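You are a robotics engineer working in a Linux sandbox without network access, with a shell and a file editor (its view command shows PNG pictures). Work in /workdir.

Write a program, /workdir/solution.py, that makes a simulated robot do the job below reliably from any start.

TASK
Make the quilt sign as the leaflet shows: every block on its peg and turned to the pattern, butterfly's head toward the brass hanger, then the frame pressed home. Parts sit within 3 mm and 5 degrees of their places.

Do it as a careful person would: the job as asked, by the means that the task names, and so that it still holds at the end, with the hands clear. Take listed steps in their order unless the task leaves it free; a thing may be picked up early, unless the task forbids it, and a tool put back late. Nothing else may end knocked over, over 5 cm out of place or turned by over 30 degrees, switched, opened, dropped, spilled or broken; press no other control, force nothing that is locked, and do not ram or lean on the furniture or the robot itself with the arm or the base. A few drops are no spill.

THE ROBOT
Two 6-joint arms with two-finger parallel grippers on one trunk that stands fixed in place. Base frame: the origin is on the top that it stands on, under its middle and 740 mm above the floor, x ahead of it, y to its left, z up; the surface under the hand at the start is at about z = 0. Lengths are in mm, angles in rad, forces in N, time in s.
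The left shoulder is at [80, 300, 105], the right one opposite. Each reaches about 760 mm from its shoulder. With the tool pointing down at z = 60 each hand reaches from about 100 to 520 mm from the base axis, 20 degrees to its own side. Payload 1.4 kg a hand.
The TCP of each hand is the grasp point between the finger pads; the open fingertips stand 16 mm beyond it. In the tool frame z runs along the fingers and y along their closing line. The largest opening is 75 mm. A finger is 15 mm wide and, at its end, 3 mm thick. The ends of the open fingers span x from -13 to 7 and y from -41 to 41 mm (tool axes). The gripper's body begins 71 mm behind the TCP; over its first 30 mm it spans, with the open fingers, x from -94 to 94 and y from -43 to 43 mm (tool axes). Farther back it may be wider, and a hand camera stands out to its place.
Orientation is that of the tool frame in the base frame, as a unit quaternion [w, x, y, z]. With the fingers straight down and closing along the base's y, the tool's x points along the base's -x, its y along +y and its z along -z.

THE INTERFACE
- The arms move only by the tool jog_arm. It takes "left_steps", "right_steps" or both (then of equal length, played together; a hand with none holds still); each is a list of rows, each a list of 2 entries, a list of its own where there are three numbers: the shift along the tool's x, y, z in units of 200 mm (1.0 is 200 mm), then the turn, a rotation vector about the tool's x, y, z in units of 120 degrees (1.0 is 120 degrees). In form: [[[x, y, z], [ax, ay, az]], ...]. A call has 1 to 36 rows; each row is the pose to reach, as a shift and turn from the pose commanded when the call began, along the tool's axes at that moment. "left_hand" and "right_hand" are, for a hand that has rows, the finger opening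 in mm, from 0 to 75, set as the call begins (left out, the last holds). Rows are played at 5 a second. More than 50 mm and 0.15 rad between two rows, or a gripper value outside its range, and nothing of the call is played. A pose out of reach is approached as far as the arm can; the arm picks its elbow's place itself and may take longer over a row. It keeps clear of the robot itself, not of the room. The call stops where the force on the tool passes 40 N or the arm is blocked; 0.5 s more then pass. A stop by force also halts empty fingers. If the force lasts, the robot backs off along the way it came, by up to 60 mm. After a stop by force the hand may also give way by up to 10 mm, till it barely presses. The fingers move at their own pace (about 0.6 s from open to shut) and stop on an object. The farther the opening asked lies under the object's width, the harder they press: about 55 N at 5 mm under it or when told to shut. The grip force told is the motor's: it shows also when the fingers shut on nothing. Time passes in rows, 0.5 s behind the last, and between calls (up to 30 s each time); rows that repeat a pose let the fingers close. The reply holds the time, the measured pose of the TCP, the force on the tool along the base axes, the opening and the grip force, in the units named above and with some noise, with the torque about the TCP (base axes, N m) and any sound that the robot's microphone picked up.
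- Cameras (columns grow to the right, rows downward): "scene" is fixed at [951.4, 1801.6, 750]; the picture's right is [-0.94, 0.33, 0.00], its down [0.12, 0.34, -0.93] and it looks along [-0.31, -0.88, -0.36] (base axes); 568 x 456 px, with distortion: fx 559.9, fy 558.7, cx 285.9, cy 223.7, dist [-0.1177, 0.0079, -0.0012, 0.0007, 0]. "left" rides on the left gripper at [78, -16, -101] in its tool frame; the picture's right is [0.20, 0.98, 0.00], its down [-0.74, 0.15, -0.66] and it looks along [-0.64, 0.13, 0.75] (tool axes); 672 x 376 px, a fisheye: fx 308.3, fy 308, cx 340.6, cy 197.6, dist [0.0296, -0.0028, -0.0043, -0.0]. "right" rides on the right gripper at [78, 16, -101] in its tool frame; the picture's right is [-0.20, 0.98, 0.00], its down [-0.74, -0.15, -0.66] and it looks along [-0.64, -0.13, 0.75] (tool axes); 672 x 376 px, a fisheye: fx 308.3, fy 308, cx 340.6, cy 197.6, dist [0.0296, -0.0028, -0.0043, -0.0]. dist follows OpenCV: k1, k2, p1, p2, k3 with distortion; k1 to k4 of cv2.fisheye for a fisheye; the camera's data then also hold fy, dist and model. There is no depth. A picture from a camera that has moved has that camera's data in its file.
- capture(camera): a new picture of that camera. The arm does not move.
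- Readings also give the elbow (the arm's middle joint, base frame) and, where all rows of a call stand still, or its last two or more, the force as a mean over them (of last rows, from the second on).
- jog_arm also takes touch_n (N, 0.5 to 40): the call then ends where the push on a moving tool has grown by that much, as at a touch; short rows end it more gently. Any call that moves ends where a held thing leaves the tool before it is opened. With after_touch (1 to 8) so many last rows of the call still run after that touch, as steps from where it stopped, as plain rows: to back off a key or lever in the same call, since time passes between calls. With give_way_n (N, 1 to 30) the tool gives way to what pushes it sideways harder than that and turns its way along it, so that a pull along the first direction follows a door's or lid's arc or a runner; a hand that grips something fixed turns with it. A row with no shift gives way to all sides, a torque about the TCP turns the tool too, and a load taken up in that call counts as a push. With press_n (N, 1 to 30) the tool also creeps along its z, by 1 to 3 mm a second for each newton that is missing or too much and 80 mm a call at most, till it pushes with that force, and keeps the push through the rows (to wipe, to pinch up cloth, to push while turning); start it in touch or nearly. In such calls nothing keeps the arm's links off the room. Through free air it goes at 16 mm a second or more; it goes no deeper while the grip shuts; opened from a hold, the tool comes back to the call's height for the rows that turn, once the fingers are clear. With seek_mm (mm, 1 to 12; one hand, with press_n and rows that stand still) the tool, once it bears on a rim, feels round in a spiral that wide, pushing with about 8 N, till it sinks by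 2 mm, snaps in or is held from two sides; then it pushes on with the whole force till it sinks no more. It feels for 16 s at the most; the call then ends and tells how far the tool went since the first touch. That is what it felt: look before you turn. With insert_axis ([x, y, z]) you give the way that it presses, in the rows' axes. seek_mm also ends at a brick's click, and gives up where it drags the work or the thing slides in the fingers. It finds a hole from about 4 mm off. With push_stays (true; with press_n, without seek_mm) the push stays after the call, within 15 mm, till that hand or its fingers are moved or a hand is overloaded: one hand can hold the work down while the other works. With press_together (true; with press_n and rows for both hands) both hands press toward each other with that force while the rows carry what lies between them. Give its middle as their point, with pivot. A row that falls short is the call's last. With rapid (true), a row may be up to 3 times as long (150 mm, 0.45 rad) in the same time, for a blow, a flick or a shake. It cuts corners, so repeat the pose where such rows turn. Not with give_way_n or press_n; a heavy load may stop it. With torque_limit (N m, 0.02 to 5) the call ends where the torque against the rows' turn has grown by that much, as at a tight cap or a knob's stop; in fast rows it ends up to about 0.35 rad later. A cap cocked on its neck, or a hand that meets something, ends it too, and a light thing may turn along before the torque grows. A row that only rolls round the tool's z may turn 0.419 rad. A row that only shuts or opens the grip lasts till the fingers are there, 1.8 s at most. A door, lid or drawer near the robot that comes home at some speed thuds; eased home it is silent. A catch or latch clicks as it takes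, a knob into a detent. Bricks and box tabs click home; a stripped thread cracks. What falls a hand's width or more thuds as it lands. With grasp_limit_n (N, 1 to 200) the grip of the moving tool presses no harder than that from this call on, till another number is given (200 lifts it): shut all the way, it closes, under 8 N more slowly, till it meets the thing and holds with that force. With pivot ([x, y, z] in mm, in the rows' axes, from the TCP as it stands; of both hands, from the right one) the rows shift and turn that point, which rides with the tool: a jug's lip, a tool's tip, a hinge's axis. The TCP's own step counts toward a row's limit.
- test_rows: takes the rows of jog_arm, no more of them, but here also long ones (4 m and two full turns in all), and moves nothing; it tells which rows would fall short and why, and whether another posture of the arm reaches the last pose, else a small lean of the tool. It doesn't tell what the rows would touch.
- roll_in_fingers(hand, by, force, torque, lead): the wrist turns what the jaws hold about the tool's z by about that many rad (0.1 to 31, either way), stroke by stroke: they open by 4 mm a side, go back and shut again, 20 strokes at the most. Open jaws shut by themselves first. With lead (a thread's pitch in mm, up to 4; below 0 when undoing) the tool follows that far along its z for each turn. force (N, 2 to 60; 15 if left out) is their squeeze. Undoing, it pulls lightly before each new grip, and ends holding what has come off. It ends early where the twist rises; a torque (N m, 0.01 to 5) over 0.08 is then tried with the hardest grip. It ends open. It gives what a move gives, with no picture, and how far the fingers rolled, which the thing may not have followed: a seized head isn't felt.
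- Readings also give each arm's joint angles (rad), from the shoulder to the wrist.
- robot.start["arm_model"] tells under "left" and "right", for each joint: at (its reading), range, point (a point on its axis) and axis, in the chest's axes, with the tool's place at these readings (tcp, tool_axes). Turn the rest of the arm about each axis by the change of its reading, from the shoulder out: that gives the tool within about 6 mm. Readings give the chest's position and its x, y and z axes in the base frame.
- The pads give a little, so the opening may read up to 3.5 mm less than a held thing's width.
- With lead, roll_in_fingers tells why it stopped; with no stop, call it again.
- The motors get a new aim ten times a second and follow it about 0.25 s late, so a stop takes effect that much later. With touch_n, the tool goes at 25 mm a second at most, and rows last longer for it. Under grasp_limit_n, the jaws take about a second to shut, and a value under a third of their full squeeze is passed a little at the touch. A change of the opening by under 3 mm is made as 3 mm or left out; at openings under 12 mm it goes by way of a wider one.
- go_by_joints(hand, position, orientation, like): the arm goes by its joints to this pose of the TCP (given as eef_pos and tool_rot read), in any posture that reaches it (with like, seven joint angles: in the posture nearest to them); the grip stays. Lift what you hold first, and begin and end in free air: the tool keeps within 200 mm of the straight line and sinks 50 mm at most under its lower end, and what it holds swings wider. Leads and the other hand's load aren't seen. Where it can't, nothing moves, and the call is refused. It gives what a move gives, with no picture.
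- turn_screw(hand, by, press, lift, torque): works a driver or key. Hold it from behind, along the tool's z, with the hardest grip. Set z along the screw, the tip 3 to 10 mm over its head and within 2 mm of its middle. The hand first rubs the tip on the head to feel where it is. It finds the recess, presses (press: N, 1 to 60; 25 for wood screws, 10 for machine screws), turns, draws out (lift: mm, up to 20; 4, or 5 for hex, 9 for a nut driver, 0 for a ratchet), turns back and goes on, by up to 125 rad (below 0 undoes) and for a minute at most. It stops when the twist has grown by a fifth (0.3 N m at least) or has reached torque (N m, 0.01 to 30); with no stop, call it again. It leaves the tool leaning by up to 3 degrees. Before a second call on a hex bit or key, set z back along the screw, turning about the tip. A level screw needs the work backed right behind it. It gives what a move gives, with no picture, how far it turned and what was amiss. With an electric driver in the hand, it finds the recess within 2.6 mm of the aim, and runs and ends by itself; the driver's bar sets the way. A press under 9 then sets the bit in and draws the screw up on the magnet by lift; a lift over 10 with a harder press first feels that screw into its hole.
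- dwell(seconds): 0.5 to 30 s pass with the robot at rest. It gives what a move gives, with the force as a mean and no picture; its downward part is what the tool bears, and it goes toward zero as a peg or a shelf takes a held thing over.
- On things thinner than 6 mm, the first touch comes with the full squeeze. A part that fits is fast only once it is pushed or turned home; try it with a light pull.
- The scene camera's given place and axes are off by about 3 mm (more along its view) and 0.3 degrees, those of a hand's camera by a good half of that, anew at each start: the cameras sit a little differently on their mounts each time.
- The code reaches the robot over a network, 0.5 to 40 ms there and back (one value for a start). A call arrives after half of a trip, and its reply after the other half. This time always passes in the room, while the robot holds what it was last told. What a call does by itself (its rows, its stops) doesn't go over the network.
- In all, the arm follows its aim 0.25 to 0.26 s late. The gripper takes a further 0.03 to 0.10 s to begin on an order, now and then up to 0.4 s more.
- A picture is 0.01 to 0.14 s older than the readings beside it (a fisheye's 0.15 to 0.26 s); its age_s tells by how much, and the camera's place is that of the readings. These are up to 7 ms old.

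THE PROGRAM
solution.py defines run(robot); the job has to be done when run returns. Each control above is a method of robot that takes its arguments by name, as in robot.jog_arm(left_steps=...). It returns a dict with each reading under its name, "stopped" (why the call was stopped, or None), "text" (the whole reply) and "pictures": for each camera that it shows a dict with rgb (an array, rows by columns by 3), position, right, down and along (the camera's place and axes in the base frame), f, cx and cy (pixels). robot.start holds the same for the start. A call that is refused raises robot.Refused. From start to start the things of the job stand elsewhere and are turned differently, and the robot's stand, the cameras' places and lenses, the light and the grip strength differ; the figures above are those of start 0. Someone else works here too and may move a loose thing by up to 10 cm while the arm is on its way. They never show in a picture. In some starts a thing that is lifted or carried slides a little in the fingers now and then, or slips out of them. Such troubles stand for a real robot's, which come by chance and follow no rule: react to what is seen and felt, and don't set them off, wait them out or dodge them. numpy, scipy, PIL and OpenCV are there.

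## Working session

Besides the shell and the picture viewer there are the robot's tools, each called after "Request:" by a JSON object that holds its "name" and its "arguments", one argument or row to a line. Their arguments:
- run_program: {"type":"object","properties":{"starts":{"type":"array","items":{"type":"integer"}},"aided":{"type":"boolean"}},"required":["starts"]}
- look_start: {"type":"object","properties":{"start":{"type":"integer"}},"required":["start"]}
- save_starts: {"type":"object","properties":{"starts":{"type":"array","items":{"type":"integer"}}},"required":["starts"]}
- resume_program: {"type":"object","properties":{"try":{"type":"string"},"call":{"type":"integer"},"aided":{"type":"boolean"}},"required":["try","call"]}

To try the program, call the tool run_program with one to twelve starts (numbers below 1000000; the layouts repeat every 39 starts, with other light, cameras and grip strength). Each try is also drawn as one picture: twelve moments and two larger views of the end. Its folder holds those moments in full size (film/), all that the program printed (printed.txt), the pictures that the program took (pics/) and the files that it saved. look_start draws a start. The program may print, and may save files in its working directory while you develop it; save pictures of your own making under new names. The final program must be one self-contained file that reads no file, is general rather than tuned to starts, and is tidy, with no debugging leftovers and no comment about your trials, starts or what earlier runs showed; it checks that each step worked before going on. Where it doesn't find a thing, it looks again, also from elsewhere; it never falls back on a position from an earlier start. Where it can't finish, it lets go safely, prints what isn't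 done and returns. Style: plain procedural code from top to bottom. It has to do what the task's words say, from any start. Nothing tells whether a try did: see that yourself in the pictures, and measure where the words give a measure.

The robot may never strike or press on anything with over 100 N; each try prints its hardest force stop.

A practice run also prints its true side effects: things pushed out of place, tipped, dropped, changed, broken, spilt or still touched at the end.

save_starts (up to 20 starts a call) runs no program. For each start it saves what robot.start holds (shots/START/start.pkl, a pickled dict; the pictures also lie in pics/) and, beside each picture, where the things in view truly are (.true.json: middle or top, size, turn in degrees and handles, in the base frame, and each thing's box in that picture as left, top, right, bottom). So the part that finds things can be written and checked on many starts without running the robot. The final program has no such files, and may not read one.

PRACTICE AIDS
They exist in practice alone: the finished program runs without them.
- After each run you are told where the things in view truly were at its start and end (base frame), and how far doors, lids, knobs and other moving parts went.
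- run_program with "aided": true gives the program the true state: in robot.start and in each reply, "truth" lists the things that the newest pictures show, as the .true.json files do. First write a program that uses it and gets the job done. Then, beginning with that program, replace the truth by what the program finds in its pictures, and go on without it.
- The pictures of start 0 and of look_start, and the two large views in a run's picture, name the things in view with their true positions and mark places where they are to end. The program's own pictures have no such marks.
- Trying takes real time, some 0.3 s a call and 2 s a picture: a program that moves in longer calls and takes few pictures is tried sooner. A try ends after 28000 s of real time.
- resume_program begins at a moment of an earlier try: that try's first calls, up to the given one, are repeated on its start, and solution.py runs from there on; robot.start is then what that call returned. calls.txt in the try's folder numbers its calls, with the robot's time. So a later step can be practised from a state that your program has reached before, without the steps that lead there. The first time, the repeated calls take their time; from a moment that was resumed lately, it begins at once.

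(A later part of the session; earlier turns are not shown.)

```bash
cd /workdir && sed -n 1,420p solution.py
```

```text
import cv2
import numpy as np
from scipy import ndimage
from scipy.spatial.transform import Rotation

DEG = np.pi / 180
QUARTER = np.pi / 2
HANDS = ("left", "right")
SIDE = {"left": 1, "right": -1}

# The parts, in mm. A block's frame lies in the middle of its underside, with the painted corner
# toward (+x, +y) or the butterfly's head toward +y. The board's +y points at the hanger.
BLOCK_HALF, BLOCK_TOP = 24.0, 20.0
BOARD_HALF, RIM_TOP, FIELD_HALF, FIELD_TOP = 92.8, 11.7, 75.0, 17.0
PITCH, PEG_HALF, PEG_TIP_HALF, PEG_SHOULDER, PEG_TOP = 49.0, 8.0, 5.5, 25.1, 28.0
FRAME_HALF, FRAME_INNER, FRAME_TOP = 93.0, 71.2, 35.0
FRAME_WALL = (FRAME_HALF + FRAME_INNER) / 2
SIGN_TOP = FIELD_TOP + BLOCK_TOP

# The leaflet's friendship star, row by row from the hanger: (column, row) -> (kind, quarter turns).
PATTERN = {(-1, 1): ("blue", 1), (0, 1): ("red", 2), (1, 1): ("green", 0),
           (-1, 0): ("red", 3), (0, 0): ("butterfly", 0), (1, 0): ("red", 1),
           (-1, -1): ("green", 2), (0, -1): ("red", 0), (1, -1): ("blue", 3)}

# The left hand in its tool frame; the right one is its mirror image.
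TIP = np.array([-2.0, 0.0, 16.0])
CAMERA_AT = np.array([77.7, -16.1, -101.8])
CAMERA_AXES = np.array([[0.2028, 0.9792, 0.0], [-0.7385, 0.1530, -0.6566], [-0.6430, 0.1332, 0.7542]]).T
FINGER_OUTLINES = np.array([
    [[6.85, -24.18, -63.36], [9.26, -23.59, -56.91], [7.13, -6.93, -14.47], [9.02, -1.93, 12.7],
     [2.85, -0.45, 16.06], [-12.12, 0.3, 7.52], [-60.69, -2.89, -46.92]],
    [[5.62, 22.9, -69.78], [6.69, 21.67, -48.36], [6.42, 7.17, -13.07], [6.27, 2.35, 14.3],
     [4.53, 0.52, 16.11], [-6.46, -0.53, 13.27], [-48.95, 2.07, -33.82]]])


# ---------------------------------------------------------------- rigid motions

def turn(axis, angle):
    """Rotation matrices about x, y or z (0, 1 or 2) for an angle or an array of angles."""
    angle = np.asarray(angle, float)
    i, j = (axis + 1) % 3, (axis + 2) % 3
    R = np.zeros(angle.shape + (3, 3))
    R[..., axis, axis] = 1
    R[..., i, i] = R[..., j, j] = np.cos(angle)
    R[..., j, i] = np.sin(angle)
    R[..., i, j] = -np.sin(angle)
    return R


def pose(R, p):
    R, p = np.asarray(R, float), np.asarray(p, float)
    T = np.zeros(np.broadcast_shapes(R.shape[:-2], p.shape[:-1]) + (4, 4))
    T[..., :3, :3], T[..., :3, 3], T[..., 3, 3] = R, p, 1
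    return T


def flat(x, y, z, yaw=0.0):
    return pose(turn(2, yaw), [x, y, z])


def inverse(T):
    return np.linalg.inv(T)


def apply(T, points):
    return np.asarray(points, float) @ T[:3, :3].T + T[:3, 3]


def from_step(step):
    return pose(Rotation.from_rotvec(step[3:]).as_matrix(), step[:3])


def to_step(T):
    return np.r_[T[:3, 3], Rotation.from_matrix(T[:3, :3]).as_rotvec()]


def yaw_of(T):
    return np.arctan2(T[1, 0] - T[0, 1], T[0, 0] + T[1, 1])


def lean_of(T):
    return np.arccos(np.clip(T[2, 2], -1, 1))


def levelled(T, z=0.0):
    return flat(T[0, 3], T[1, 3], z, yaw_of(T))


def wrap(angle, period=2 * np.pi):
    return (angle + period / 2) % period - period / 2


def apart(A, B):
    return np.hypot(*(A[:2, 3] - B[:2, 3]))


def middle_of(T):
    return apply(T, [0, 0, BLOCK_TOP / 2])


def spread(across, up, lean_deg, yaw_deg):
    """The information matrix of a pose that is known to within these standard deviations."""
    return np.diag(1 / np.array([across, across, up, lean_deg * DEG, lean_deg * DEG, yaw_deg * DEG]) ** 2)


def turned(info, R):
    """The information matrix of a pose after its axes have been turned by R."""
    return np.kron(np.eye(2), R.T) @ info @ np.kron(np.eye(2), R)


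def slot_pose(slot):
    return flat(slot[0] * PITCH, slot[1] * PITCH, FIELD_TOP, PATTERN[slot][1] * QUARTER)


# ---------------------------------------------------------------- pictures

# Each camera's brightness is scaled so that the table top has this one.
USUAL_LIGHT = 155


def project(view, points):
    """Pixels of points that are given in the frame of a fisheye camera."""
    k = view["dist"]
    r = np.hypot(points[..., 0], points[..., 1]) + 1e-9
    t = np.arctan2(r, points[..., 2])
    t2 = np.minimum(t * t, 2.5)
    scale = t * (1 + t2 * (k[0] + t2 * (k[1] + t2 * (k[2] + t2 * k[3])))) / r
    return np.stack([view["cx"] + view["f"] * scale * points[..., 0],
                     view["cy"] + view["fy"] * scale * points[..., 1]], -1)


def rays(view, pixels):
    k = view["dist"]
    x, y = (pixels[..., 0] - view["cx"]) / view["f"], (pixels[..., 1] - view["cy"]) / view["fy"]
    d = np.hypot(x, y) + 1e-9
    t = d
    for _ in range(6):
        t2 = t * t
        t = d / (1 + t2 * (k[0] + t2 * (k[1] + t2 * (k[2] + t2 * k[3]))))
    return np.stack([np.sin(t) * x / d, np.sin(t) * y / d, np.cos(t)], -1)


def sample(image, pixels):
    grid = pixels.reshape(len(pixels), -1, 2).astype(np.float32)
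    values = cv2.remap(image, grid[..., 0], grid[..., 1], cv2.INTER_LINEAR)
    return values.reshape(pixels.shape[:-1] + image.shape[2:])


def nominal_mount(hand):
    mirror = np.diag([1, SIDE[hand], 1])
    axes = mirror @ CAMERA_AXES @ np.diag([SIDE[hand], 1, 1])
    return pose(Rotation.from_matrix(axes).as_matrix(), mirror @ CAMERA_AT)


def finger_outlines(hand, gap):
    return (FINGER_OUTLINES + np.array([[[0, -gap / 2, 0]], [[0, gap / 2, 0]]])) * [1, SIDE[hand], 1]


def table_tint(rgb):
    """How the green table top looks in this camera: log R/G, log B/G and brightness."""
    soft = cv2.GaussianBlur(rgb.astype(np.float32), (0, 0), 2) + 8
    u, v = np.log(soft[..., 0] / soft[..., 1]), np.log(soft[..., 2] / soft[..., 1])
    near = (u > -0.18) & (u < 0.07) & (v > -0.38) & (v < -0.12) & (soft[..., 1] > 65)
    if not near.any():
        return np.array([-0.03, -0.24, USUAL_LIGHT])
    return np.array([np.median(values[near]) for values in (u, v, soft[..., 1])])


def make_view(picture, hand, gap, mount, tint):
    """A hand's picture with its colour layers and the mask of what the gripper leaves in sight."""
    view = {key: picture[key] for key in ("f", "fy", "cx", "cy", "dist")}
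    view["image"] = picture["rgb"].astype(np.float32)
    soft = cv2.GaussianBlur(view["image"], (0, 0), 0.9) + 8
    u = np.log(soft[..., 0] / soft[..., 1]) - tint[0]
    v = np.log(soft[..., 2] / soft[..., 1]) - tint[1]
    light = soft.max(2) * USUAL_LIGHT / tint[2]
    glare = np.clip((soft[..., :2].min(2) - 243) / 20, 0, 1)
    layers = {"red": (u > 0.42) & (v > 0.02 - 0.25 * (u - 0.42)) & (light > 50),
              "green": (u < -0.17) & (v < 0.0) & (light > 30),
              "blue": (v > 0.46) & (light > 30),
              "butterfly": (v < -0.42 - 0.2 * np.maximum(u, 0) + 0.3 * glare) & (light > 50),
              "brass": (v < -0.36 - 0.2 * np.maximum(u, 0)) & (light > 45),
              "table": (u > -0.12) & (u < 0.07) & (abs(v) < 0.13) & (light > 55),
              "cream": (u + v > 0.12) & (u < 0.27) & (v > -0.04) & (v < 0.3) & (light > 110),
              "peg": (u > 0.34) & (u < 0.8) & (v < 0.05) & (v > -0.6),
              "frame": (u > 0.25) & (u < 0.7) & (v < 0.2) & (v > -0.4) & (light < 200)}
    view.update({name: layer.astype(np.float32) for name, layer in layers.items()})
    view["body"] = np.max([view[name] for name in ("cream", "red", "green", "blue", "butterfly")], 0)
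    view["light"] = light
    height, width = light.shape
    clear = np.zeros((height, width), np.uint8)
    cv2.circle(clear, (round(view["cx"]), round(view["cy"])), round(1.07 * view["f"]), 1, -1)
    clear[[0, -1]] = clear[:, [0, -1]] = 0
    body = np.array([[8, -25 - gap / 2, -66], [8, 25 + gap / 2, -66]])
    for outline in list(finger_outlines(hand, gap)) + [body]:
        steps = np.linspace(0, len(outline) - 1, 30)
        dense = np.stack([np.interp(steps, np.arange(len(outline)), c) for c in outline.T], -1)
        pixels = project(view, apply(inverse(mount), dense))
        pixels = np.vstack([[pixels[0, 0], height], pixels, [pixels[-1, 0], height]])
        cv2.fillPoly(clear, [np.round(pixels).astype(np.int32)], 0)
    view["clear"] = cv2.erode(clear, np.ones((7, 7), np.uint8)).astype(np.float32)
    return view


# ---------------------------------------------------------------- fitting edge models to a picture

# What the inner side of an edge looks like against the outer one, as weights of log R, G and B.
ANY, LIGHTER, DARKER = (0, 0, 0), (1, 1, 1), (-1, -1, -1)
CONTRAST = {"red": (1, -1, 0), "green": (-1, 1, 0), "blue": (-1, 0, 1), "butterfly": (1, 0, -1)}
PAINT_INSET, BEVEL = 0.35, 0.6
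WING_OUTLINE = np.array([[3.4, -12.8], [8.4, -17.8], [14.5, -14.8], [16.2, -8.0], [10.8, -2.4],
                         [16.8, 1.4], [21.2, 10.6], [20.2, 16.5], [12.5, 16.3], [4.2, 9.6]])


def edge(a, b, count, contrast, weight=1.0, margin=0.1):
    """Points along an edge as rows: place, direction, contrast, weight. Its inner side lies to the left."""
    a, b = np.array(a, float), np.array(b, float)
    places = a + np.linspace(margin, 1 - margin, count)[:, None] * (b - a)
    rest = np.r_[(b - a) / np.linalg.norm(b - a), contrast, weight]
    return np.hstack([places, np.tile(rest, (count, 1))])


def moved_edges(T, edges):
    return np.hstack([apply(T, edges[:, :3]), edges[:, 3:6] @ T[:3, :3].T, edges[:, 6:]])


def box(T, half, top):
    return T @ flat(0, 0, top / 2), np.array([half, half, top / 2]) if np.isscalar(half) else np.r_[half, top / 2]


def corners(T, half, margin):
    """Points all over the edges of a box that is widened by the margin."""
    signs = np.array([[x, y, z] for x in (-1, 0, 1) for y in (-1, 0, 1) for z in (-1, 1)])
    return apply(T, signs * (half + [margin, margin, 0]))


def unhidden(edges, eye, boxes):
    """The edge points that none of the boxes covers from this eye point."""
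    keep = np.ones(len(edges), bool)
    for T, half in boxes:
        start = apply(inverse(T), eye)
        way = apply(inverse(T), edges[:, :3]) - start + 1e-9
        low, high = (-half - 1.2 - start) / way, (half + 1.2 - start) / way
        enter, leave = np.minimum(low, high).max(1), np.maximum(low, high).min(1)
        keep &= ~((enter < leave) & (enter < 1) & (leave > 0))
    return edges[keep]


def block_edges(kind, eye):
    h, top = BLOCK_HALF, BLOCK_TOP
    if kind == "butterfly":
        wing = np.c_[WING_OUTLINE, np.full(len(WING_OUTLINE), top)]
        parts = [edge(a, b, 2, DARKER, 0.5, 0.3) for line in (wing, wing[::-1] * [-1, 1, 1])
                 for a, b in zip(line, line[1:])]
    else:
        parts = [edge([-h, h, top], [h, -h, top], 14, DARKER)]
    facing = [(eye @ turn(2, k * QUARTER))[0] - h for k in range(4)]
    for k in range(4):
        turned_away = facing[k] < 0.1 * eye[2]
        if kind != "butterfly" and k < 2:
            side = [edge([h - PAINT_INSET, -h, top], [h - PAINT_INSET, h, top], 10, CONTRAST[kind])]
        elif kind == "butterfly" and turned_away:
            side = [edge([h, -h, top], [h, h, top], 10, CONTRAST[kind])]
        else:
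            in_shadow = turned_away and np.linalg.norm(eye) < 185
            side = [edge([h, -h, top], [h, h, top], 10, ANY if in_shadow else LIGHTER)]
        if facing[k] > 0.25 * eye[2]:
            side.append(edge([h, -h, 0], [h, h, 0], 8, ANY, 0.3))
            if facing[(k + 1) % 4] < 0:
                side.append(edge([h, h, 0], [h, h, top], 3, ANY, 0.3, 0.25))
            if facing[k - 1] < 0:
                side.append(edge([h, -h, top], [h, -h, 0], 3, ANY, 0.3, 0.25))
        parts.append(moved_edges(flat(0, 0, 0, k * QUARTER), np.vstack(side)))
    return np.vstack(parts)


def body_edges(eye):
    """The edges of a block's body that show from this eye point, whichever way up it lies."""
    T, half = box(np.eye(4), BLOCK_HALF, BLOCK_TOP)
    parts = [np.zeros((0, 10))]
    for axis in range(3):
        for signs in np.roll([[0, -1, -1], [0, -1, 1], [0, 1, -1], [0, 1, 1]], axis, 1):
            faces = (signs * (eye - T[:3, 3]) > half).sum()
            middle, way = T[:3, 3] + signs * half, np.eye(3)[axis] * half
            parts += [edge(middle - way, middle + way, int(half[axis] / 2.5), ANY, 1 / faces ** 2)] if faces else []
    return np.vstack(parts)


def peg_edges(eye):
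    corners = np.array([[x * half, y * half, z] for x in (-1, 1) for y in (-1, 1) for half, z in
                        ((PEG_HALF, FIELD_TOP), (PEG_HALF, PEG_SHOULDER), (PEG_TIP_HALF, PEG_TOP))])
    seen = (corners - eye)[:, :2] / (eye[2] - corners[:, 2:])
    hull = cv2.convexHull(seen.astype(np.float32), returnPoints=False)[:, 0]
    pairs = [(corners[i], corners[j]) for i, j in zip(hull, np.roll(hull, -1))]
    return np.vstack([edge(a, b, 3, DARKER, margin=0.25) for a, b in pairs if np.linalg.norm(a - b) > 9])


def board_edges(placed, eye):
    """The board's rim, its bare pegs and the blocks on it; placed maps slots to their blocks' poses."""
    rim = edge([BOARD_HALF, -55, RIM_TOP], [BOARD_HALF, 55, RIM_TOP], 20, LIGHTER, 0.7, 0.0)
    parts = [moved_edges(flat(0, 0, 0, k * QUARTER), rim) for k in range(4)]
    for slot in PATTERN:
        if slot not in placed:
            T = flat(slot[0] * PITCH, slot[1] * PITCH, 0)
            parts.append(moved_edges(T, peg_edges(eye - T[:3, 3])))
    boxes = {slot: box(T, BLOCK_HALF, BLOCK_TOP) for slot, T in placed.items()}
    parts = [unhidden(np.vstack(parts), eye, boxes.values())]
    for slot, T in placed.items():
        own = moved_edges(T, block_edges(PATTERN[slot][0], apply(inverse(T), eye)))
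        own[:, 9] *= 0.3
        parts.append(unhidden(own, eye, [b for other, b in boxes.items() if other != slot]))
    return np.vstack(parts)


def frame_edges(eye):
    parts, h, top = [], FRAME_HALF, FRAME_TOP
    eyes = eye @ turn(2, np.arange(4) * QUARTER)
    wall_shows = eyes[:, 0] > h + 0.15 * eye[2]
    for k in range(4):
        a, outer = (h - BEVEL, LIGHTER) if eyes[k, 0] > h + 10 else (h, CONTRAST["red"])
        b, inner = (FRAME_INNER + BEVEL, LIGHTER) if eyes[k, 0] < FRAME_INNER - 10 else (FRAME_INNER, CONTRAST["red"])
        side = [edge([a, -a, top], [a, a, top], 24, outer, margin=0.04),
                edge([b, b, top], [b, -b, top], 20, inner, margin=0.05)]
        for edges, table_ends, contrast in zip(side, (h + 70, FRAME_INNER + 12), (ANY, LIGHTER)):
            behind = edges[:, :2] + (edges[:, :2] - eyes[k, :2]) * top / max(eye[2] - top, 1)
            edges[abs(behind).max(1) > table_ends, 6:9] = contrast
        if wall_shows[k]:
            side.append(edge([h, -a, 0], [h, a, 0], 16, DARKER, 0.6))
            if not wall_shows[(k + 1) % 4]:
                side.append(edge([h, h, 0], [h, h, top], 6, DARKER))
            if not wall_shows[k - 1]:
                side.append(edge([h, -h, top], [h, -h, 0], 6, DARKER))
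        parts.append(moved_edges(flat(0, 0, 0, k * QUARTER), np.vstack(side)))
    return np.vstack(parts)


def find_edges(view, edges, reach_mm, mask=True):
    """For edge points in the camera's frame: which are in sight, which were found, and where."""
    pixels = project(view, edges[:, :3])
    along = project(view, edges[:, :3] + 0.01 * edges[:, 3:6]) - pixels
    along /= np.linalg.norm(along, axis=1)[:, None] + 1e-12
    inward = np.c_[along[:, 1], -along[:, 0]]
    reach = np.clip(reach_mm * view["f"] / np.linalg.norm(edges[:, :3], axis=1), 1.5, 16)[:, None]
    offsets = np.arange(-np.ceil(reach.max()) - 3, np.ceil(reach.max()) + 3.1, 0.5)
    lines = pixels[:, None] + offsets[:, None] * inward[:, None]
    colours = sum(sample(view["image"], lines + k * along[:, None]) for k in (-1, 0, 1)) / 3
    slope = 2 * np.linalg.norm(ndimage.gaussian_filter1d(colours, 1.4, axis=1, order=1), axis=2)
    logs = np.log(colours + 8)
    agrees = np.einsum("nsc,nc->ns", np.roll(logs, -3, 1) - np.roll(logs, 3, 1), edges[:, 6:9]) >= 0
    clear = sample(view["clear"], lines) > 0.5 if mask else np.ones(slope.shape, bool)
    peak = (slope > np.roll(slope, 1, 1)) & (slope >= np.roll(slope, -1, 1)) & (slope > 7)
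    score = np.sqrt(slope) * np.exp(-0.5 * (offsets / reach) ** 2) * (peak & agrees & clear & (abs(offsets) <= reach))
    rows, best = np.arange(len(edges)), score.argmax(1).clip(1, len(offsets) - 2)
    before, at, after = slope[rows, best - 1], slope[rows, best], slope[rows, best + 1]
    shift = offsets[best] + 0.25 * np.clip((before - after) / (before - 2 * at + after - 1e-9), -2, 2)
    return clear[:, len(offsets) // 2], score[rows, best] > 0, pixels + shift[:, None] * inward, inward


def fit_model(view, model, guess, prior, reaches, boxes=(), mask=True):
    """Refines a thing's pose in the camera's frame. model(eye) gives its edges, boxes may hide some. Gives the pose,
    what the picture tells of it, the number of edge points in sight, and the share and number that fit."""
    T = guess
    for reach in reaches:
        edges = model(inverse(T)[:3, 3])
        edges = unhidden(edges, inverse(T)[:3, 3], [(inverse(T) @ B, half) for B, half in boxes])
        if len(edges) < 6:
            return {"pose": guess, "info": np.zeros((6, 6)), "sight": 0, "share": 0.0, "count": 0}
        in_sight, found, pixels, inward = find_edges(view, moved_edges(T, edges), reach, mask)
        points = edges[:, :3]
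        pixels_per_mm = view["f"] / np.linalg.norm(apply(T, points), axis=1)
        scale = np.maximum(0.5, 0.3 * reach * pixels_per_mm)
        nudges = [from_step(step) for step in np.eye(6) * 1e-4]
        for _ in range(4):
            errors = np.array([((project(view, apply(T @ N, points)) - pixels) * inward).sum(1)
                               for N in [np.eye(4)] + nudges])
            J = (errors[1:] - errors[0]).T / 1e-4
            weights = edges[:, 9] * found * in_sight / (1 + (errors[0] / scale) ** 2) / 0.4 ** 2
            info = J.T @ (weights[:, None] * J)
            pull = J.T @ (weights * errors[0]) + prior @ to_step(inverse(guess) @ T)
            T = T @ from_step(-np.linalg.solve(info + prior, pull))
    fits = found & in_sight & (abs(errors[0]) < np.maximum(0.9, 0.5 * pixels_per_mm))
    share = edges[fits, 9].sum() / max(edges[in_sight, 9].sum(), 1e-9)
    return {"pose": T, "info": info, "sight": in_sight.sum(), "share": share, "count": fits.sum()}


def measure_mount(view, hand, gap):
    """The camera's true place on the hand, from where it sees the open fingers."""
    parts = []
    for outline, sense in zip(finger_outlines(hand, gap), (-SIDE[hand], SIDE[hand])):
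        for k, count in ((1, 12), (2, 8), (4, 3), (5, 14)):
            parts.append(edge(*outline[k:k + 2][::sense], count, DARKER))
        parts.append(edge(*outline[3:5][::sense], 2, DARKER, margin=0.4))
    fit = fit_model(view, lambda eye: np.vstack(parts), inverse(nominal_mount(hand)), spread(3, 3, 0.05, 0.05),
                    (4, 2, 1, 0.6), mask=False)
    return inverse(fit["pose"]), fit["share"]


# ---------------------------------------------------------------- finding things in top views

def top_view(view, camera, layers, centre, half, cell, z):
    """The named layers as seen from above on the plane at z, and where that plane is in sight."""
    steps = np.arange(-half, half + cell / 2, cell)
    x, y = np.meshgrid(centre[0] + steps, centre[1] + steps)
    points = apply(inverse(camera), np.stack([x, y, np.full(x.shape, z)], -1))
    pixels = project(view, points)
    return np.stack([sample(view[name], pixels) for name in layers], -1), sample(view["clear"], pixels)


def upright_view(view, camera, layer, centre, half, cell, low, high):
    """A top view of what shows the layer's colour both at the low and at the high level."""
    levels = [top_view(view, camera, [layer], centre, half, cell, z) for z in (low, high)]
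    return np.minimum(*[shown[..., 0] * clear for shown, clear in levels])


def best_match(image, shape, size, centre, cell, yaws):
    """The score and pose with which the weights shape(x, y) fit a top view best."""
    steps = np.arange(-(size // cell), size // cell + 1) * cell
    x, y = np.meshgrid(steps, steps)
    best = (-np.inf, None)
    for yaw in yaws:
```

Request:
{"name": "run_program", "arguments": {
  "starts": [108,115,116,122,126,127,128,132,139,140,141,142]
}}

```text
start 108: the program ran to its end; ended at 682 s after 337 calls; force stops 0; side effects: none; picture: runs/033_start108/film.png
truly, at the start (base frame, mm): blue quilt block middle [330.0, 140.0, 10.0], turned -86.0 degrees; red quilt block middle [255.0, 328.0, 10.0], turned 42.0 degrees; green quilt block middle [427.0, 170.0, 10.0], turned 115.0 degrees; red quilt block middle [266.0, -156.0, 10.0], turned 141.0 degrees; butterfly block middle [350.0, 363.0, 10.0], turned -54.0 degrees; red quilt block middle [443.0, -264.0, 10.0], turned 59.0 degrees; green quilt block middle [417.0, -162.0, 10.0], turned -76.0 degrees; red quilt block middle [442.0, 251.0, 10.0], turned 60.0 degrees; blue quilt block middle [241.0, 193.0, 10.0], turned 5.0 degrees; quilt sign frame middle [600.0, -4.0, 17.0], turned -22.0 degrees; quilt sign leaflet middle [642.0, 374.0, 133.0], turned -89.0 degrees; red enamel paint can middle [660.0, -330.0, 37.0], turned -91.0 degrees; blue enamel paint can middle [640.0, -425.0, 37.0], turned -103.0 degrees; quilt sign board middle [321.0, 0.0, 14.0], turned -90.0 degrees
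truly, at the end (base frame, mm): blue quilt block middle [256.0, -49.0, 27.0], turned -180.0 degrees; red quilt block middle [256.0, 0.0, 27.0], turned -90.0 degrees; green quilt block middle [256.0, 49.0, 27.0], turned 90.0 degrees; red quilt block middle [353.0, 1.0, 27.0], turned 90.0 degrees; butterfly block middle [305.0, 0.0, 27.0], turned -91.0 degrees; red quilt block middle [305.0, -49.0, 27.0], turned 0.0 degrees; green quilt block middle [354.0, -48.0, 27.0], turned -89.0 degrees; red quilt block middle [304.0, 49.0, 27.0], turned 180.0 degrees; blue quilt block middle [353.0, 49.0, 27.0], turned 1.0 degrees; quilt sign frame middle [305.0, 0.0, 30.0], turned 0.0 degrees; quilt sign leaflet middle [642.0, 374.0, 133.0], turned -89.0 degrees
The quilt sign is made.

start 115: the program ran to its end; ended at 693 s after 340 calls; force stops 0; side effects: none; picture: runs/033_start115/film.png
truly, at the start (base frame, mm): blue quilt block middle [435.0, -2.0, 10.0], turned 88.0 degrees; red quilt block middle [304.0, 104.0, 10.0], turned 5.0 degrees; green quilt block middle [221.0, 161.0, 10.0], turned 97.0 degrees; red quilt block middle [222.0, -386.0, 10.0], turned -121.0 degrees; butterfly block middle [386.0, 85.0, 10.0], turned 159.0 degrees; red quilt block middle [403.0, -299.0, 10.0], turned 124.0 degrees; green quilt block middle [338.0, -459.0, 10.0], turned -93.0 degrees; blue quilt block middle [371.0, 200.0, 10.0], turned -81.0 degrees; quilt sign frame middle [618.0, -133.0, 17.0], turned 60.0 degrees; quilt sign board middle [321.0, -150.0, 14.0], turned -90.0 degrees; quilt sign leaflet middle [632.0, 236.0, 133.0], turned -82.0 degrees; red enamel paint can middle [660.0, -480.0, 37.0], turned -91.0 degrees; blue enamel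 paint can middle [640.0, -575.0, 37.0], turned -103.0 degrees
truly, at the end (base frame, mm): blue quilt block middle [353.0, -102.0, 27.0], turned 0.0 degrees; red quilt block middle [256.0, -150.0, 27.0], turned -90.0 degrees; green quilt block middle [255.0, -102.0, 27.0], turned 90.0 degrees; red quilt block middle [305.0, -199.0, 27.0], turned 1.0 degrees; butterfly block middle [305.0, -150.0, 27.0], turned -89.0 degrees; red quilt block middle [304.0, -102.0, 27.0], turned 180.0 degrees; green quilt block middle [353.0, -199.0, 27.0], turned -90.0 degrees; red quilt block middle [353.0, -151.0, 27.0], turned 90.0 degrees; blue quilt block middle [256.0, -200.0, 27.0], turned 180.0 degrees; quilt sign frame middle [305.0, -150.0, 30.0], turned 0.0 degrees; quilt sign board middle [321.0, -150.0, 14.0], turned -90.0 degrees
The quilt sign is made.

start 116: the program ran to its end; ended at 712 s after 359 calls; force stops 0; side effects: none; picture: runs/033_start116/film.png
truly, at the start (base frame, mm): blue quilt block middle [518.0, 330.0, 10.0], turned 107.0 degrees; red quilt block middle [388.0, 373.0, 10.0], turned -49.0 degrees; green quilt block middle [500.0, 454.0, 10.0], turned 48.0 degrees; red quilt block middle [205.0, 71.0, 10.0], turned -48.0 degrees; butterfly block middle [399.0, 554.0, 10.0], turned 119.0 degrees; red quilt block middle [236.0, 0.0, 10.0], turned -113.0 degrees; green quilt block middle [251.0, -169.0, 10.0], turned -88.0 degrees; red quilt block middle [213.0, 438.0, 10.0], turned -27.0 degrees; blue quilt block middle [510.0, 221.0, 10.0], turned 41.0 degrees; quilt sign frame middle [504.0, -36.0, 17.0], turned -49.0 degrees; red enamel paint can middle [304.0, -276.0, 37.0], turned -136.0 degrees; quilt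 sign board middle [298.0, 197.0, 14.0], turned -135.0 degrees; blue enamel paint can middle [223.0, -329.0, 37.0], turned -148.0 degrees; green enamel paint can middle [173.0, -414.0, 37.0], turned -119.0 degrees; clay pot middle [297.0, -622.0, 55.0], turned 45.0 degrees; daisy spinner leaflet middle [743.0, -248.0, 133.0], turned 45.0 degrees
truly, at the end (base frame, mm): blue quilt block middle [355.0, 209.0, 27.0], turned -45.0 degrees; red quilt block middle [252.0, 244.0, 27.0], turned -134.0 degrees; green quilt block middle [286.0, 139.0, 27.0], turned -135.0 degrees; red quilt block middle [320.0, 174.0, 27.0], turned 45.0 degrees; butterfly block middle [286.0, 208.0, 27.0], turned -135.0 degrees; red quilt block middle [252.0, 174.0, 27.0], turned -45.0 degrees; green quilt block middle [286.0, 278.0, 27.0], turned 45.0 degrees; red quilt block middle [320.0, 243.0, 27.0], turned 135.0 degrees; blue quilt block middle [217.0, 209.0, 27.0], turned 135.0 degrees; quilt sign frame middle [286.0, 209.0, 30.0], turned 45.0 degrees; blue enamel paint can middle [223.0, -329.0, 37.0], turned -148.0 degrees; red enamel paint can middle [304.0, -276.0, 37.0], turned -136.0 degrees; green enamel paint can middle [173.0, -414.0, 37.0], turned -119.0 degrees; quilt sign board middle [297.0, 198.0, 14.0], turned -135.0 degrees; clay pot middle [297.0, -622.0, 55.0], turned 45.0 degrees
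The quilt sign is made.

start 122: the program ran to its end; ended at 622 s after 305 calls; force stops 0; side effects: none; picture: runs/033_start122/film.png
truly, at the start (base frame, mm): blue quilt block middle [250.0, 57.0, 10.0], turned -86.0 degrees; red quilt block middle [490.0, 133.0, 10.0], turned -25.0 degrees; green quilt block middle [393.0, 291.0, 10.0], turned -89.0 degrees; red quilt block middle [504.0, -385.0, 10.0], turned 133.0 degrees; butterfly block middle [261.0, 202.0, 10.0], turned -88.0 degrees; red quilt block middle [373.0, -239.0, 10.0], turned -166.0 degrees; green quilt block middle [296.0, -332.0, 10.0], turned -36.0 degrees; red quilt block middle [54.0, 105.0, 10.0], turned 74.0 degrees; blue quilt block middle [340.0, 72.0, 10.0], turned 77.0 degrees; quilt sign frame middle [593.0, -98.0, 17.0], turned -22.0 degrees; quilt sign board middle [321.0, -100.0, 14.0], turned -90.0 degrees; quilt sign leaflet middle [657.0, 273.0, 133.0], turned -90.0 degrees; red enamel paint can middle [660.0, -430.0, 37.0], turned -91.0 degrees; blue enamel paint can middle [640.0, -525.0, 37.0], turned -103.0 degrees; green enamel paint can middle [665.0, -620.0, 37.0], turned -74.0 degrees
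truly, at the end (base frame, mm): blue quilt block middle [354.0, -52.0, 27.0], turned 0.0 degrees; red quilt block middle [256.0, -100.0, 27.0], turned -90.0 degrees; green quilt block middle [256.0, -51.0, 27.0], turned 90.0 degrees; red quilt block middle [305.0, -51.0, 27.0], turned 180.0 degrees; butterfly block middle [305.0, -100.0, 27.0], turned -90.0 degrees; red quilt block middle [353.0, -100.0, 27.0], turned 90.0 degrees; green quilt block middle [353.0, -149.0, 27.0], turned -90.0 degrees; red quilt block middle [305.0, -149.0, 27.0], turned 0.0 degrees; blue quilt block middle [256.0, -149.0, 27.0], turned -180.0 degrees; quilt sign frame middle [305.0, -100.0, 30.0], turned 0.0 degrees; quilt sign board middle [321.0, -100.0, 14.0], turned -90.0 degrees
The quilt sign is made.

start 126: the program ran to its end; ended at 771 s after 384 calls; force stops 0; side effects: none; picture: runs/033_start126/film.png
truly, at the start (base frame, mm): blue quilt block middle [158.0, 207.0, 10.0], turned 39.0 degrees; red quilt block middle [462.0, 119.0, 10.0], turned 41.0 degrees; green quilt block middle [236.0, 47.0, 10.0], turned 106.0 degrees; red quilt block middle [322.0, -256.0, 10.0], turned 168.0 degrees; butterfly block middle [263.0, 140.0, 10.0], turned 159.0 degrees; red quilt block middle [479.0, -391.0, 10.0], turned -115.0 degrees; green quilt block middle [494.0, -219.0, 10.0], turned 0.0 degrees; red quilt block middle [474.0, 209.0, 10.0], turned 69.0 degrees; blue quilt block middle [261.0, 229.0, 10.0], turned -159.0 degrees; quilt sign frame middle [559.0, -53.0, 17.0], turned -85.0 degrees; quilt sign leaflet middle [638.0, 295.0, 133.0], turned -84.0 degrees; quilt sign board middle [321.0, -100.0, 14.0], turned -90.0 degrees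; red enamel paint can middle [660.0, -430.0, 37.0], turned -91.0 degrees; blue enamel paint can middle [640.0, -525.0, 37.0], turned -103.0 degrees; green enamel paint can middle [665.0, -620.0, 37.0], turned -74.0 degrees
truly, at the end (base frame, mm): blue quilt block middle [256.0, -150.0, 27.0], turned 180.0 degrees; red quilt block middle [305.0, -150.0, 27.0], turned 1.0 degrees; green quilt block middle [256.0, -51.0, 27.0], turned 90.0 degrees; red quilt block middle [354.0, -100.0, 27.0], turned 90.0 degrees; butterfly block middle [305.0, -100.0, 27.0], turned -89.0 degrees; red quilt block middle [304.0, -51.0, 27.0], turned -180.0 degrees; green quilt block middle [353.0, -149.0, 27.0], turned -91.0 degrees; red quilt block middle [256.0, -100.0, 27.0], turned -90.0 degrees; blue quilt block middle [354.0, -51.0, 27.0], turned 0.0 degrees; quilt sign frame middle [305.0, -100.0, 30.0], turned 0.0 degrees; quilt sign board middle [321.0, -100.0, 14.0], turned -90.0 degrees
The quilt sign is made.

start 127: the program ran to its end; ended at 646 s after 323 calls; force stops 0; side effects: none; picture: runs/033_start127/film.png
truly, at the start (base frame, mm): blue quilt block middle [428.0, 539.0, 10.0], turned -97.0 degrees; red quilt block middle [102.0, 145.0, 10.0], turned 11.0 degrees; green quilt block middle [241.0, 374.0, 10.0], turned 80.0 degrees; red quilt block middle [214.0, 35.0, 10.0], turned -133.0 degrees; butterfly block middle [254.0, 527.0, 10.0], turned 53.0 degrees; red quilt block middle [251.0, -110.0, 10.0], turned -180.0 degrees; green quilt block middle [439.0, -75.0, 10.0], turned -47.0 degrees; red quilt block middle [417.0, 347.0, 10.0], turned 33.0 degrees; blue quilt block middle [376.0, 469.0, 10.0], turned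 9.0 degrees; quilt sign frame middle [574.0, 202.0, 17.0], turned 82.0 degrees; quilt sign board middle [321.0, 200.0, 14.0], turned -90.0 degrees; blue enamel paint can middle [640.0, -225.0, 37.0], turned -103.0 degrees; green enamel paint can middle [665.0, -320.0, 37.0], turned -74.0 degrees; red enamel paint can middle [660.0, -130.0, 37.0], turned -91.0 degrees; quilt sign leaflet middle [650.0, 578.0, 133.0], turned -92.0 degrees
truly, at the end (base frame, mm): blue quilt block middle [256.0, 151.0, 27.0], turned 180.0 degrees; red quilt block middle [256.0, 201.0, 27.0], turned -90.0 degrees; green quilt block middle [354.0, 152.0, 27.0], turned -89.0 degrees; red quilt block middle [305.0, 249.0, 27.0], turned -180.0 degrees; butterfly block middle [305.0, 201.0, 27.0], turned -90.0 degrees; red quilt block middle [305.0, 152.0, 27.0], turned 0.0 degrees; green quilt block middle [256.0, 250.0, 27.0], turned 90.0 degrees; red quilt block middle [354.0, 201.0, 27.0], turned 90.0 degrees; blue quilt block middle [353.0, 249.0, 27.0], turned 0.0 degrees; quilt sign frame middle [305.0, 200.0, 30.0], turned 0.0 degrees; quilt sign board middle [321.0, 200.0, 14.0], turned -90.0 degrees
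The quilt sign is made.

start 128: the program ran to its end; ended at 687 s after 342 calls; force stops 0; side effects: none; picture: runs/033_start128/film.png
truly, at the start (base frame, mm): blue quilt block middle [398.0, 44.0, 10.0], turned 1.0 degrees; red quilt block middle [97.0, 76.0, 10.0], turned -169.0 degrees; green quilt block middle [256.0, 295.0, 10.0], turned -22.0 degrees; red quilt block middle [493.0, -228.0, 10.0], turned -117.0 degrees; butterfly block middle [268.0, 117.0, 10.0], turned -115.0 degrees; red quilt block middle [454.0, -351.0, 10.0], turned -68.0 degrees; green quilt block middle [428.0, -465.0, 10.0], turned -16.0 degrees; red quilt block middle [246.0, 191.0, 10.0], turned 92.0 degrees; blue quilt block middle [364.0, 196.0, 10.0], turned -128.0 degrees; quilt sign frame middle [648.0, -164.0, 17.0], turned 85.0 degrees; quilt sign board middle [321.0, -100.0, 14.0], turned -90.0 degrees; quilt sign leaflet middle [656.0, 238.0, 133.0], turned -93.0 degrees; red enamel paint can middle [660.0, -430.0, 37.0], turned -91.0 degrees; blue enamel paint can middle [640.0, -525.0, 37.0], turned -103.0 degrees; green enamel paint can middle [665.0, -620.0, 37.0], turned -74.0 degrees
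truly, at the end (base frame, mm): blue quilt block middle [354.0, -51.0, 27.0], turned 0.0 degrees; red quilt block middle [256.0, -99.0, 27.0], turned -90.0 degrees; green quilt block middle [256.0, -51.0, 27.0], turned 90.0 degrees; red quilt block middle [305.0, -51.0, 27.0], turned 180.0 degrees; butterfly block middle [305.0, -100.0, 27.0], turned -90.0 degrees; red quilt block middle [354.0, -100.0, 27.0], turned 89.0 degrees; green quilt block middle [354.0, -149.0, 27.0], turned -91.0 degrees; red quilt block middle [305.0, -148.0, 27.0], turned 0.0 degrees; blue quilt block middle [256.0, -149.0, 27.0], turned -180.0 degrees; quilt sign frame middle [305.0, -100.0, 30.0], turned 180.0 degrees; quilt sign board middle [321.0, -100.0, 14.0], turned -90.0 degrees
The quilt sign is made.

start 132: the program ran to its end; ended at 709 s after 347 calls; force stops 0; side effects: none; picture: runs/033_start132/film.png
truly, at the start (base frame, mm): blue quilt block middle [493.0, 32.0, 10.0], turned 53.0 degrees; red quilt block middle [258.0, 41.0, 10.0], turned 167.0 degrees; green quilt block middle [141.0, -9.0, 10.0], turned -7.0 degrees; red quilt block middle [369.0, -249.0, 10.0], turned 171.0 degrees; butterfly block middle [249.0, 132.0, 10.0], turned -105.0 degrees; red quilt block middle [537.0, -397.0, 10.0], turned -174.0 degrees; green quilt block middle [387.0, -363.0, 10.0], turned -87.0 degrees; red quilt block middle [34.0, 139.0, 10.0], turned -21.0 degrees; blue quilt block middle [390.0, 103.0, 10.0], turned 177.0 degrees; quilt sign frame middle [583.0, -181.0, 17.0], turned -96.0 degrees; quilt sign leaflet middle [627.0, 311.0, 133.0], turned -85.0 degrees; quilt sign board middle [321.0, -100.0, 14.0], turned -90.0 degrees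; red enamel paint can middle [660.0, -430.0, 37.0], turned -91.0 degrees; blue enamel paint can middle [640.0, -525.0, 37.0], turned -103.0 degrees; green enamel paint can middle [665.0, -620.0, 37.0], turned -74.0 degrees
truly, at the end (base frame, mm): blue quilt block middle [257.0, -149.0, 27.0], turned -180.0 degrees; red quilt block middle [354.0, -100.0, 27.0], turned 90.0 degrees; green quilt block middle [256.0, -51.0, 27.0], turned 90.0 degrees; red quilt block middle [305.0, -51.0, 27.0], turned -180.0 degrees; butterfly block middle [305.0, -99.0, 27.0], turned -89.0 degrees; red quilt block middle [306.0, -149.0, 27.0], turned 0.0 degrees; green quilt block middle [354.0, -148.0, 27.0], turned -90.0 degrees; red quilt block middle [256.0, -99.0, 27.0], turned -90.0 degrees; blue quilt block middle [354.0, -51.0, 27.0], turned 0.0 degrees; quilt sign frame middle [305.0, -100.0, 30.0], turned 0.0 degrees; quilt sign board middle [321.0, -100.0, 14.0], turned -90.0 degrees; quilt sign leaflet middle [627.0, 311.0, 133.0], turned -85.0 degrees
The quilt sign is made.

start 139: the program ran to its end; ended at 634 s after 307 calls; force stops 0; side effects: none; picture: runs/033_start139/film.png
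truly, at the start (base frame, mm): blue quilt block middle [346.0, 46.0, 10.0], turned -162.0 degrees; green quilt block middle [245.0, 136.0, 10.0], turned -163.0 degrees; red quilt block middle [393.0, -274.0, 10.0], turned 114.0 degrees; butterfly block middle [342.0, 231.0, 10.0], turned 166.0 degrees; red quilt block middle [508.0, -417.0, 10.0], turned -151.0 degrees; green quilt block middle [285.0, -373.0, 10.0], turned -16.0 degrees; red quilt block middle [487.0, 96.0, 10.0], turned -18.0 degrees; blue quilt block middle [426.0, 177.0, 10.0], turned 141.0 degrees; quilt sign frame middle [585.0, -240.0, 17.0], turned 146.0 degrees; quilt sign board middle [321.0, -100.0, 14.0], turned -90.0 degrees; quilt sign leaflet middle [641.0, 230.0, 133.0], turned -88.0 degrees; red enamel paint can middle [660.0, -430.0, 37.0], turned -91.0 degrees; blue enamel paint can middle [640.0, -525.0, 37.0], turned -103.0 degrees; green enamel paint can middle [665.0, -620.0, 37.0], turned -74.0 degrees
truly, at the end (base frame, mm): blue quilt block middle [256.0, -149.0, 27.0], turned -179.0 degrees; red quilt block middle [305.0, -51.0, 27.0], turned -180.0 degrees; green quilt block middle [256.0, -51.0, 27.0], turned 90.0 degrees; red quilt block middle [354.0, -100.0, 27.0], turned 90.0 degrees; butterfly block middle [305.0, -100.0, 27.0], turned -90.0 degrees; red quilt block middle [305.0, -149.0, 27.0], turned 1.0 degrees; green quilt block middle [354.0, -148.0, 27.0], turned -89.0 degrees; red quilt block middle [256.0, -100.0, 27.0], turned -90.0 degrees; blue quilt block middle [353.0, -51.0, 27.0], turned 0.0 degrees; quilt sign frame middle [305.0, -100.0, 30.0], turned -180.0 degrees; quilt sign board middle [321.0, -100.0, 14.0], turned -90.0 degrees
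The quilt sign is made.

start 140: the program ran to its end; ended at 765 s after 387 calls; force stops 0; side effects: none; picture: runs/033_start140/film.png
truly, at the start (base frame, mm): blue quilt block middle [210.0, 456.0, 10.0], turned 84.0 degrees; red quilt block middle [423.0, 215.0, 10.0], turned -173.0 degrees; green quilt block middle [567.0, 299.0, 10.0], turned -169.0 degrees; red quilt block middle [114.0, 31.0, 10.0], turned 95.0 degrees; butterfly block middle [342.0, 400.0, 10.0], turned 105.0 degrees; red quilt block middle [190.0, -190.0, 10.0], turned -126.0 degrees; green quilt block middle [84.0, -144.0, 10.0], turned -4.0 degrees; red quilt block middle [537.0, 431.0, 10.0], turned -173.0 degrees; blue quilt block middle [536.0, 198.0, 10.0], turned 131.0 degrees; quilt sign frame middle [486.0, -102.0, 17.0], turned -59.0 degrees; red enamel paint can middle [304.0, -346.0, 37.0], turned -136.0 degrees; blue enamel paint can middle [223.0, -400.0, 37.0], turned -148.0 degrees; green enamel paint can middle [173.0, -484.0, 37.0], turned -119.0 degrees; daisy spinner leaflet middle [743.0, -319.0, 133.0], turned 45.0 degrees; clay pot middle [297.0, -693.0, 55.0], turned 45.0 degrees
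truly, at the end (base frame, mm): blue quilt block middle [217.0, 138.0, 27.0], turned 135.0 degrees; red quilt block middle [321.0, 104.0, 27.0], turned 45.0 degrees; green quilt block middle [286.0, 69.0, 27.0], turned -134.0 degrees; red quilt block middle [320.0, 173.0, 27.0], turned 135.0 degrees; butterfly block middle [286.0, 138.0, 27.0], turned -135.0 degrees; red quilt block middle [252.0, 104.0, 27.0], turned -45.0 degrees; green quilt block middle [286.0, 207.0, 27.0], turned 45.0 degrees; red quilt block middle [251.0, 172.0, 27.0], turned -135.0 degrees; blue quilt block middle [355.0, 138.0, 27.0], turned -45.0 degrees; quilt sign frame middle [286.0, 138.0, 30.0], turned -45.0 degrees; green enamel paint can middle [173.0, -484.0, 37.0], turned -119.0 degrees; blue enamel paint can middle [223.0, -400.0, 37.0], turned -148.0 degrees; red enamel paint can middle [304.0, -346.0, 37.0], turned -136.0 degrees; clay pot middle [297.0, -693.0, 55.0], turned 45.0 degrees; quilt sign board middle [297.0, 127.0, 14.0], turned -135.0 degrees
The quilt sign is made.

start 141: the program ran to its end; ended at 657 s after 327 calls; force stops 0; side effects: none; picture: runs/033_start141/film.png
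truly, at the start (base frame, mm): blue quilt block middle [306.0, 389.0, 10.0], turned -54.0 degrees; red quilt block middle [266.0, 530.0, 10.0], turned 59.0 degrees; green quilt block middle [207.0, 461.0, 10.0], turned -172.0 degrees; red quilt block middle [457.0, 134.0, 10.0], turned -14.0 degrees; butterfly block middle [463.0, 371.0, 10.0], turned 83.0 degrees; red quilt block middle [236.0, -53.0, 10.0], turned 51.0 degrees; green quilt block middle [288.0, -134.0, 10.0], turned -105.0 degrees; red quilt block middle [504.0, 489.0, 10.0], turned 156.0 degrees; blue quilt block middle [447.0, 266.0, 10.0], turned 96.0 degrees; quilt sign frame middle [488.0, -82.0, 17.0], turned -122.0 degrees; red enamel paint can middle [304.0, -276.0, 37.0], turned -136.0 degrees; quilt sign board middle [298.0, 197.0, 14.0], turned -135.0 degrees; blue enamel paint can middle [223.0, -329.0, 37.0], turned -148.0 degrees; green enamel paint can middle [173.0, -414.0, 37.0], turned -119.0 degrees; clay pot middle [297.0, -622.0, 55.0], turned 45.0 degrees; daisy spinner leaflet middle [743.0, -248.0, 133.0], turned 45.0 degrees
truly, at the end (base frame, mm): blue quilt block middle [217.0, 209.0, 27.0], turned 135.0 degrees; red quilt block middle [252.0, 174.0, 27.0], turned -45.0 degrees; green quilt block middle [286.0, 140.0, 27.0], turned -135.0 degrees; red quilt block middle [320.0, 174.0, 27.0], turned 45.0 degrees; butterfly block middle [286.0, 208.0, 27.0], turned -135.0 degrees; red quilt block middle [321.0, 242.0, 27.0], turned 135.0 degrees; green quilt block middle [286.0, 277.0, 27.0], turned 45.0 degrees; red quilt block middle [252.0, 243.0, 27.0], turned -135.0 degrees; blue quilt block middle [355.0, 209.0, 27.0], turned -45.0 degrees; quilt sign frame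 middle [286.0, 208.0, 30.0], turned -45.0 degrees; blue enamel paint can middle [223.0, -329.0, 37.0], turned -148.0 degrees; red enamel paint can middle [304.0, -276.0, 37.0], turned -136.0 degrees; green enamel paint can middle [173.0, -414.0, 37.0], turned -119.0 degrees; quilt sign board middle [297.0, 197.0, 14.0], turned -135.0 degrees; clay pot middle [297.0, -622.0, 55.0], turned 45.0 degrees
The quilt sign is made.

start 142: the program ran to its end; ended at 695 s after 349 calls; force stops 0; side effects: none; picture: runs/033_start142/film.png
truly, at the start (base frame, mm): blue quilt block middle [543.0, 186.0, 10.0], turned 76.0 degrees; red quilt block middle [288.0, 367.0, 10.0], turned 144.0 degrees; green quilt block middle [404.0, 360.0, 10.0], turned -81.0 degrees; red quilt block middle [102.0, 121.0, 10.0], turned 132.0 degrees; butterfly block middle [365.0, 261.0, 10.0], turned 147.0 degrees; red quilt block middle [138.0, -85.0, 10.0], turned -116.0 degrees; green quilt block middle [302.0, -198.0, 10.0], turned 51.0 degrees; red quilt block middle [537.0, 422.0, 10.0], turned -30.0 degrees; blue quilt block middle [452.0, 272.0, 10.0], turned 131.0 degrees; quilt sign frame middle [494.0, -44.0, 17.0], turned 76.0 degrees; red enamel paint can middle [304.0, -346.0, 37.0], turned -136.0 degrees; quilt sign board middle [298.0, 127.0, 14.0], turned -135.0 degrees; blue enamel paint can middle [223.0, -400.0, 37.0], turned -148.0 degrees; green enamel paint can middle [173.0, -484.0, 37.0], turned -119.0 degrees; daisy spinner leaflet middle [743.0, -319.0, 133.0], turned 45.0 degrees; quilt sign leaflet middle [795.0, 171.0, 133.0], turned -136.0 degrees
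truly, at the end (base frame, mm): blue quilt block middle [217.0, 137.0, 27.0], turned 135.0 degrees; red quilt block middle [321.0, 104.0, 27.0], turned 45.0 degrees; green quilt block middle [286.0, 69.0, 27.0], turned -135.0 degrees; red quilt block middle [252.0, 103.0, 27.0], turned -45.0 degrees; butterfly block middle [286.0, 138.0, 27.0], turned -135.0 degrees; red quilt block middle [320.0, 173.0, 27.0], turned 135.0 degrees; green quilt block middle [286.0, 207.0, 27.0], turned 45.0 degrees; red quilt block middle [252.0, 173.0, 27.0], turned -134.0 degrees; blue quilt block middle [355.0, 138.0, 27.0], turned -45.0 degrees; quilt sign frame middle [286.0, 138.0, 30.0], turned 135.0 degrees; blue enamel paint can middle [223.0, -400.0, 37.0], turned -148.0 degrees; red enamel paint can middle [304.0, -346.0, 37.0], turned -136.0 degrees; green enamel paint can middle [173.0, -484.0, 37.0], turned -119.0 degrees; clay pot middle [297.0, -693.0, 55.0], turned 45.0 degrees; quilt sign board middle [298.0, 127.0, 14.0], turned -135.0 degrees
The quilt sign is made.
```

```bash
cd /workdir; ls runs/033_start108; head -c 1500 runs/033_start108/calls.txt; echo; cat runs/033_start108/printed.txt; echo; for d in runs/033_start*; do echo $d $(wc -l < $d/calls.txt) $(grep -ci 'left the\|slip\|thud\|leaves\|fell\|drop' $d/calls.txt); done
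```

```text
calls.txt
film
film.png
pics
printed.txt
solution.py
1 1.0 s go_by_joints
2 1.9 s go_by_joints
3 3.8 s jog_arm
4 4.8 s dwell
5 4.8 s capture
6 7.5 s jog_arm
7 8.5 s dwell
8 8.5 s capture
9 11.4 s jog_arm
10 12.4 s dwell
11 12.4 s capture
12 15.4 s jog_arm
13 16.4 s dwell
14 16.4 s capture
15 21.3 s jog_arm
16 22.3 s dwell
17 24.2 s jog_arm
18 25.2 s dwell
19 25.2 s capture
20 27.5 s jog_arm
21 28.5 s dwell
22 28.5 s capture
23 31.4 s jog_arm
24 32.4 s dwell
25 32.4 s capture
26 35.0 s jog_arm
27 36.0 s dwell
28 36.0 s capture
29 41.2 s jog_arm
30 42.2 s dwell
31 46.5 s jog_arm
32 47.5 s dwell
33 47.5 s capture
34 52.6 s jog_arm
35 56.4 s jog_arm
36 56.4 s capture
37 58.6 s jog_arm
38 60.7 s jog_arm
39 61.7 s dwell
40 61.7 s capture
41 65.9 s jog_arm
42 66.9 s dwell
43 66.9 s capture
44 71.9 s jog_arm
45 75.7 s jog_arm
46 75.7 s capture
47 77.8 s jog_arm
48 79.3 s jog_arm
49 80.3 s dwell
50 80.3 s capture
51 84.0 s jog_arm
52 85.0 s dwell
53 88.7 s jog_arm
54 88.7 s capture
55 93.6 s jog_arm
56 97.8 s jog_arm
57 97.8 s capture
58 100.1 s jog_arm
59 102.2 s jog_arm
60 103.2 s dwell
61 103.2 s capture
62 107.9 s jog_arm
63 108.9 s dwell
64 112.0 s jog_arm
65 113.0 s dwell
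66 113.0 s capture
67 117.4 s jog_arm
68 121.2 s jog_arm
69 121.2 s capture
70 123.0 s jog_arm
71 124.5 s jog_arm
72 125.5 s dwell
73 125.5 s capture
74 129.0 s jog_arm
75 130.0 s dwell
76 133.8 s jog_arm
77 133.8 s capture
78 138.9 s jog_arm
79 142.8 s jog_arm
80 142.8 s capture
81 145.3 s jog_arm
82 147.6 s jog_arm
83 148.6 s dwell
84 148.6 s capture
85 151.9 s
The quilt sign is made.

runs/033_start108 337 0
runs/033_start115 340 0
runs/033_start116 359 0
runs/033_start122 305 0
runs/033_start126 384 0
runs/033_start127 323 0
runs/033_start128 342 0
runs/033_start132 347 0
runs/033_start139 307 0
runs/033_start140 387 0
runs/033_start141 327 0
runs/033_start142 349 0
```

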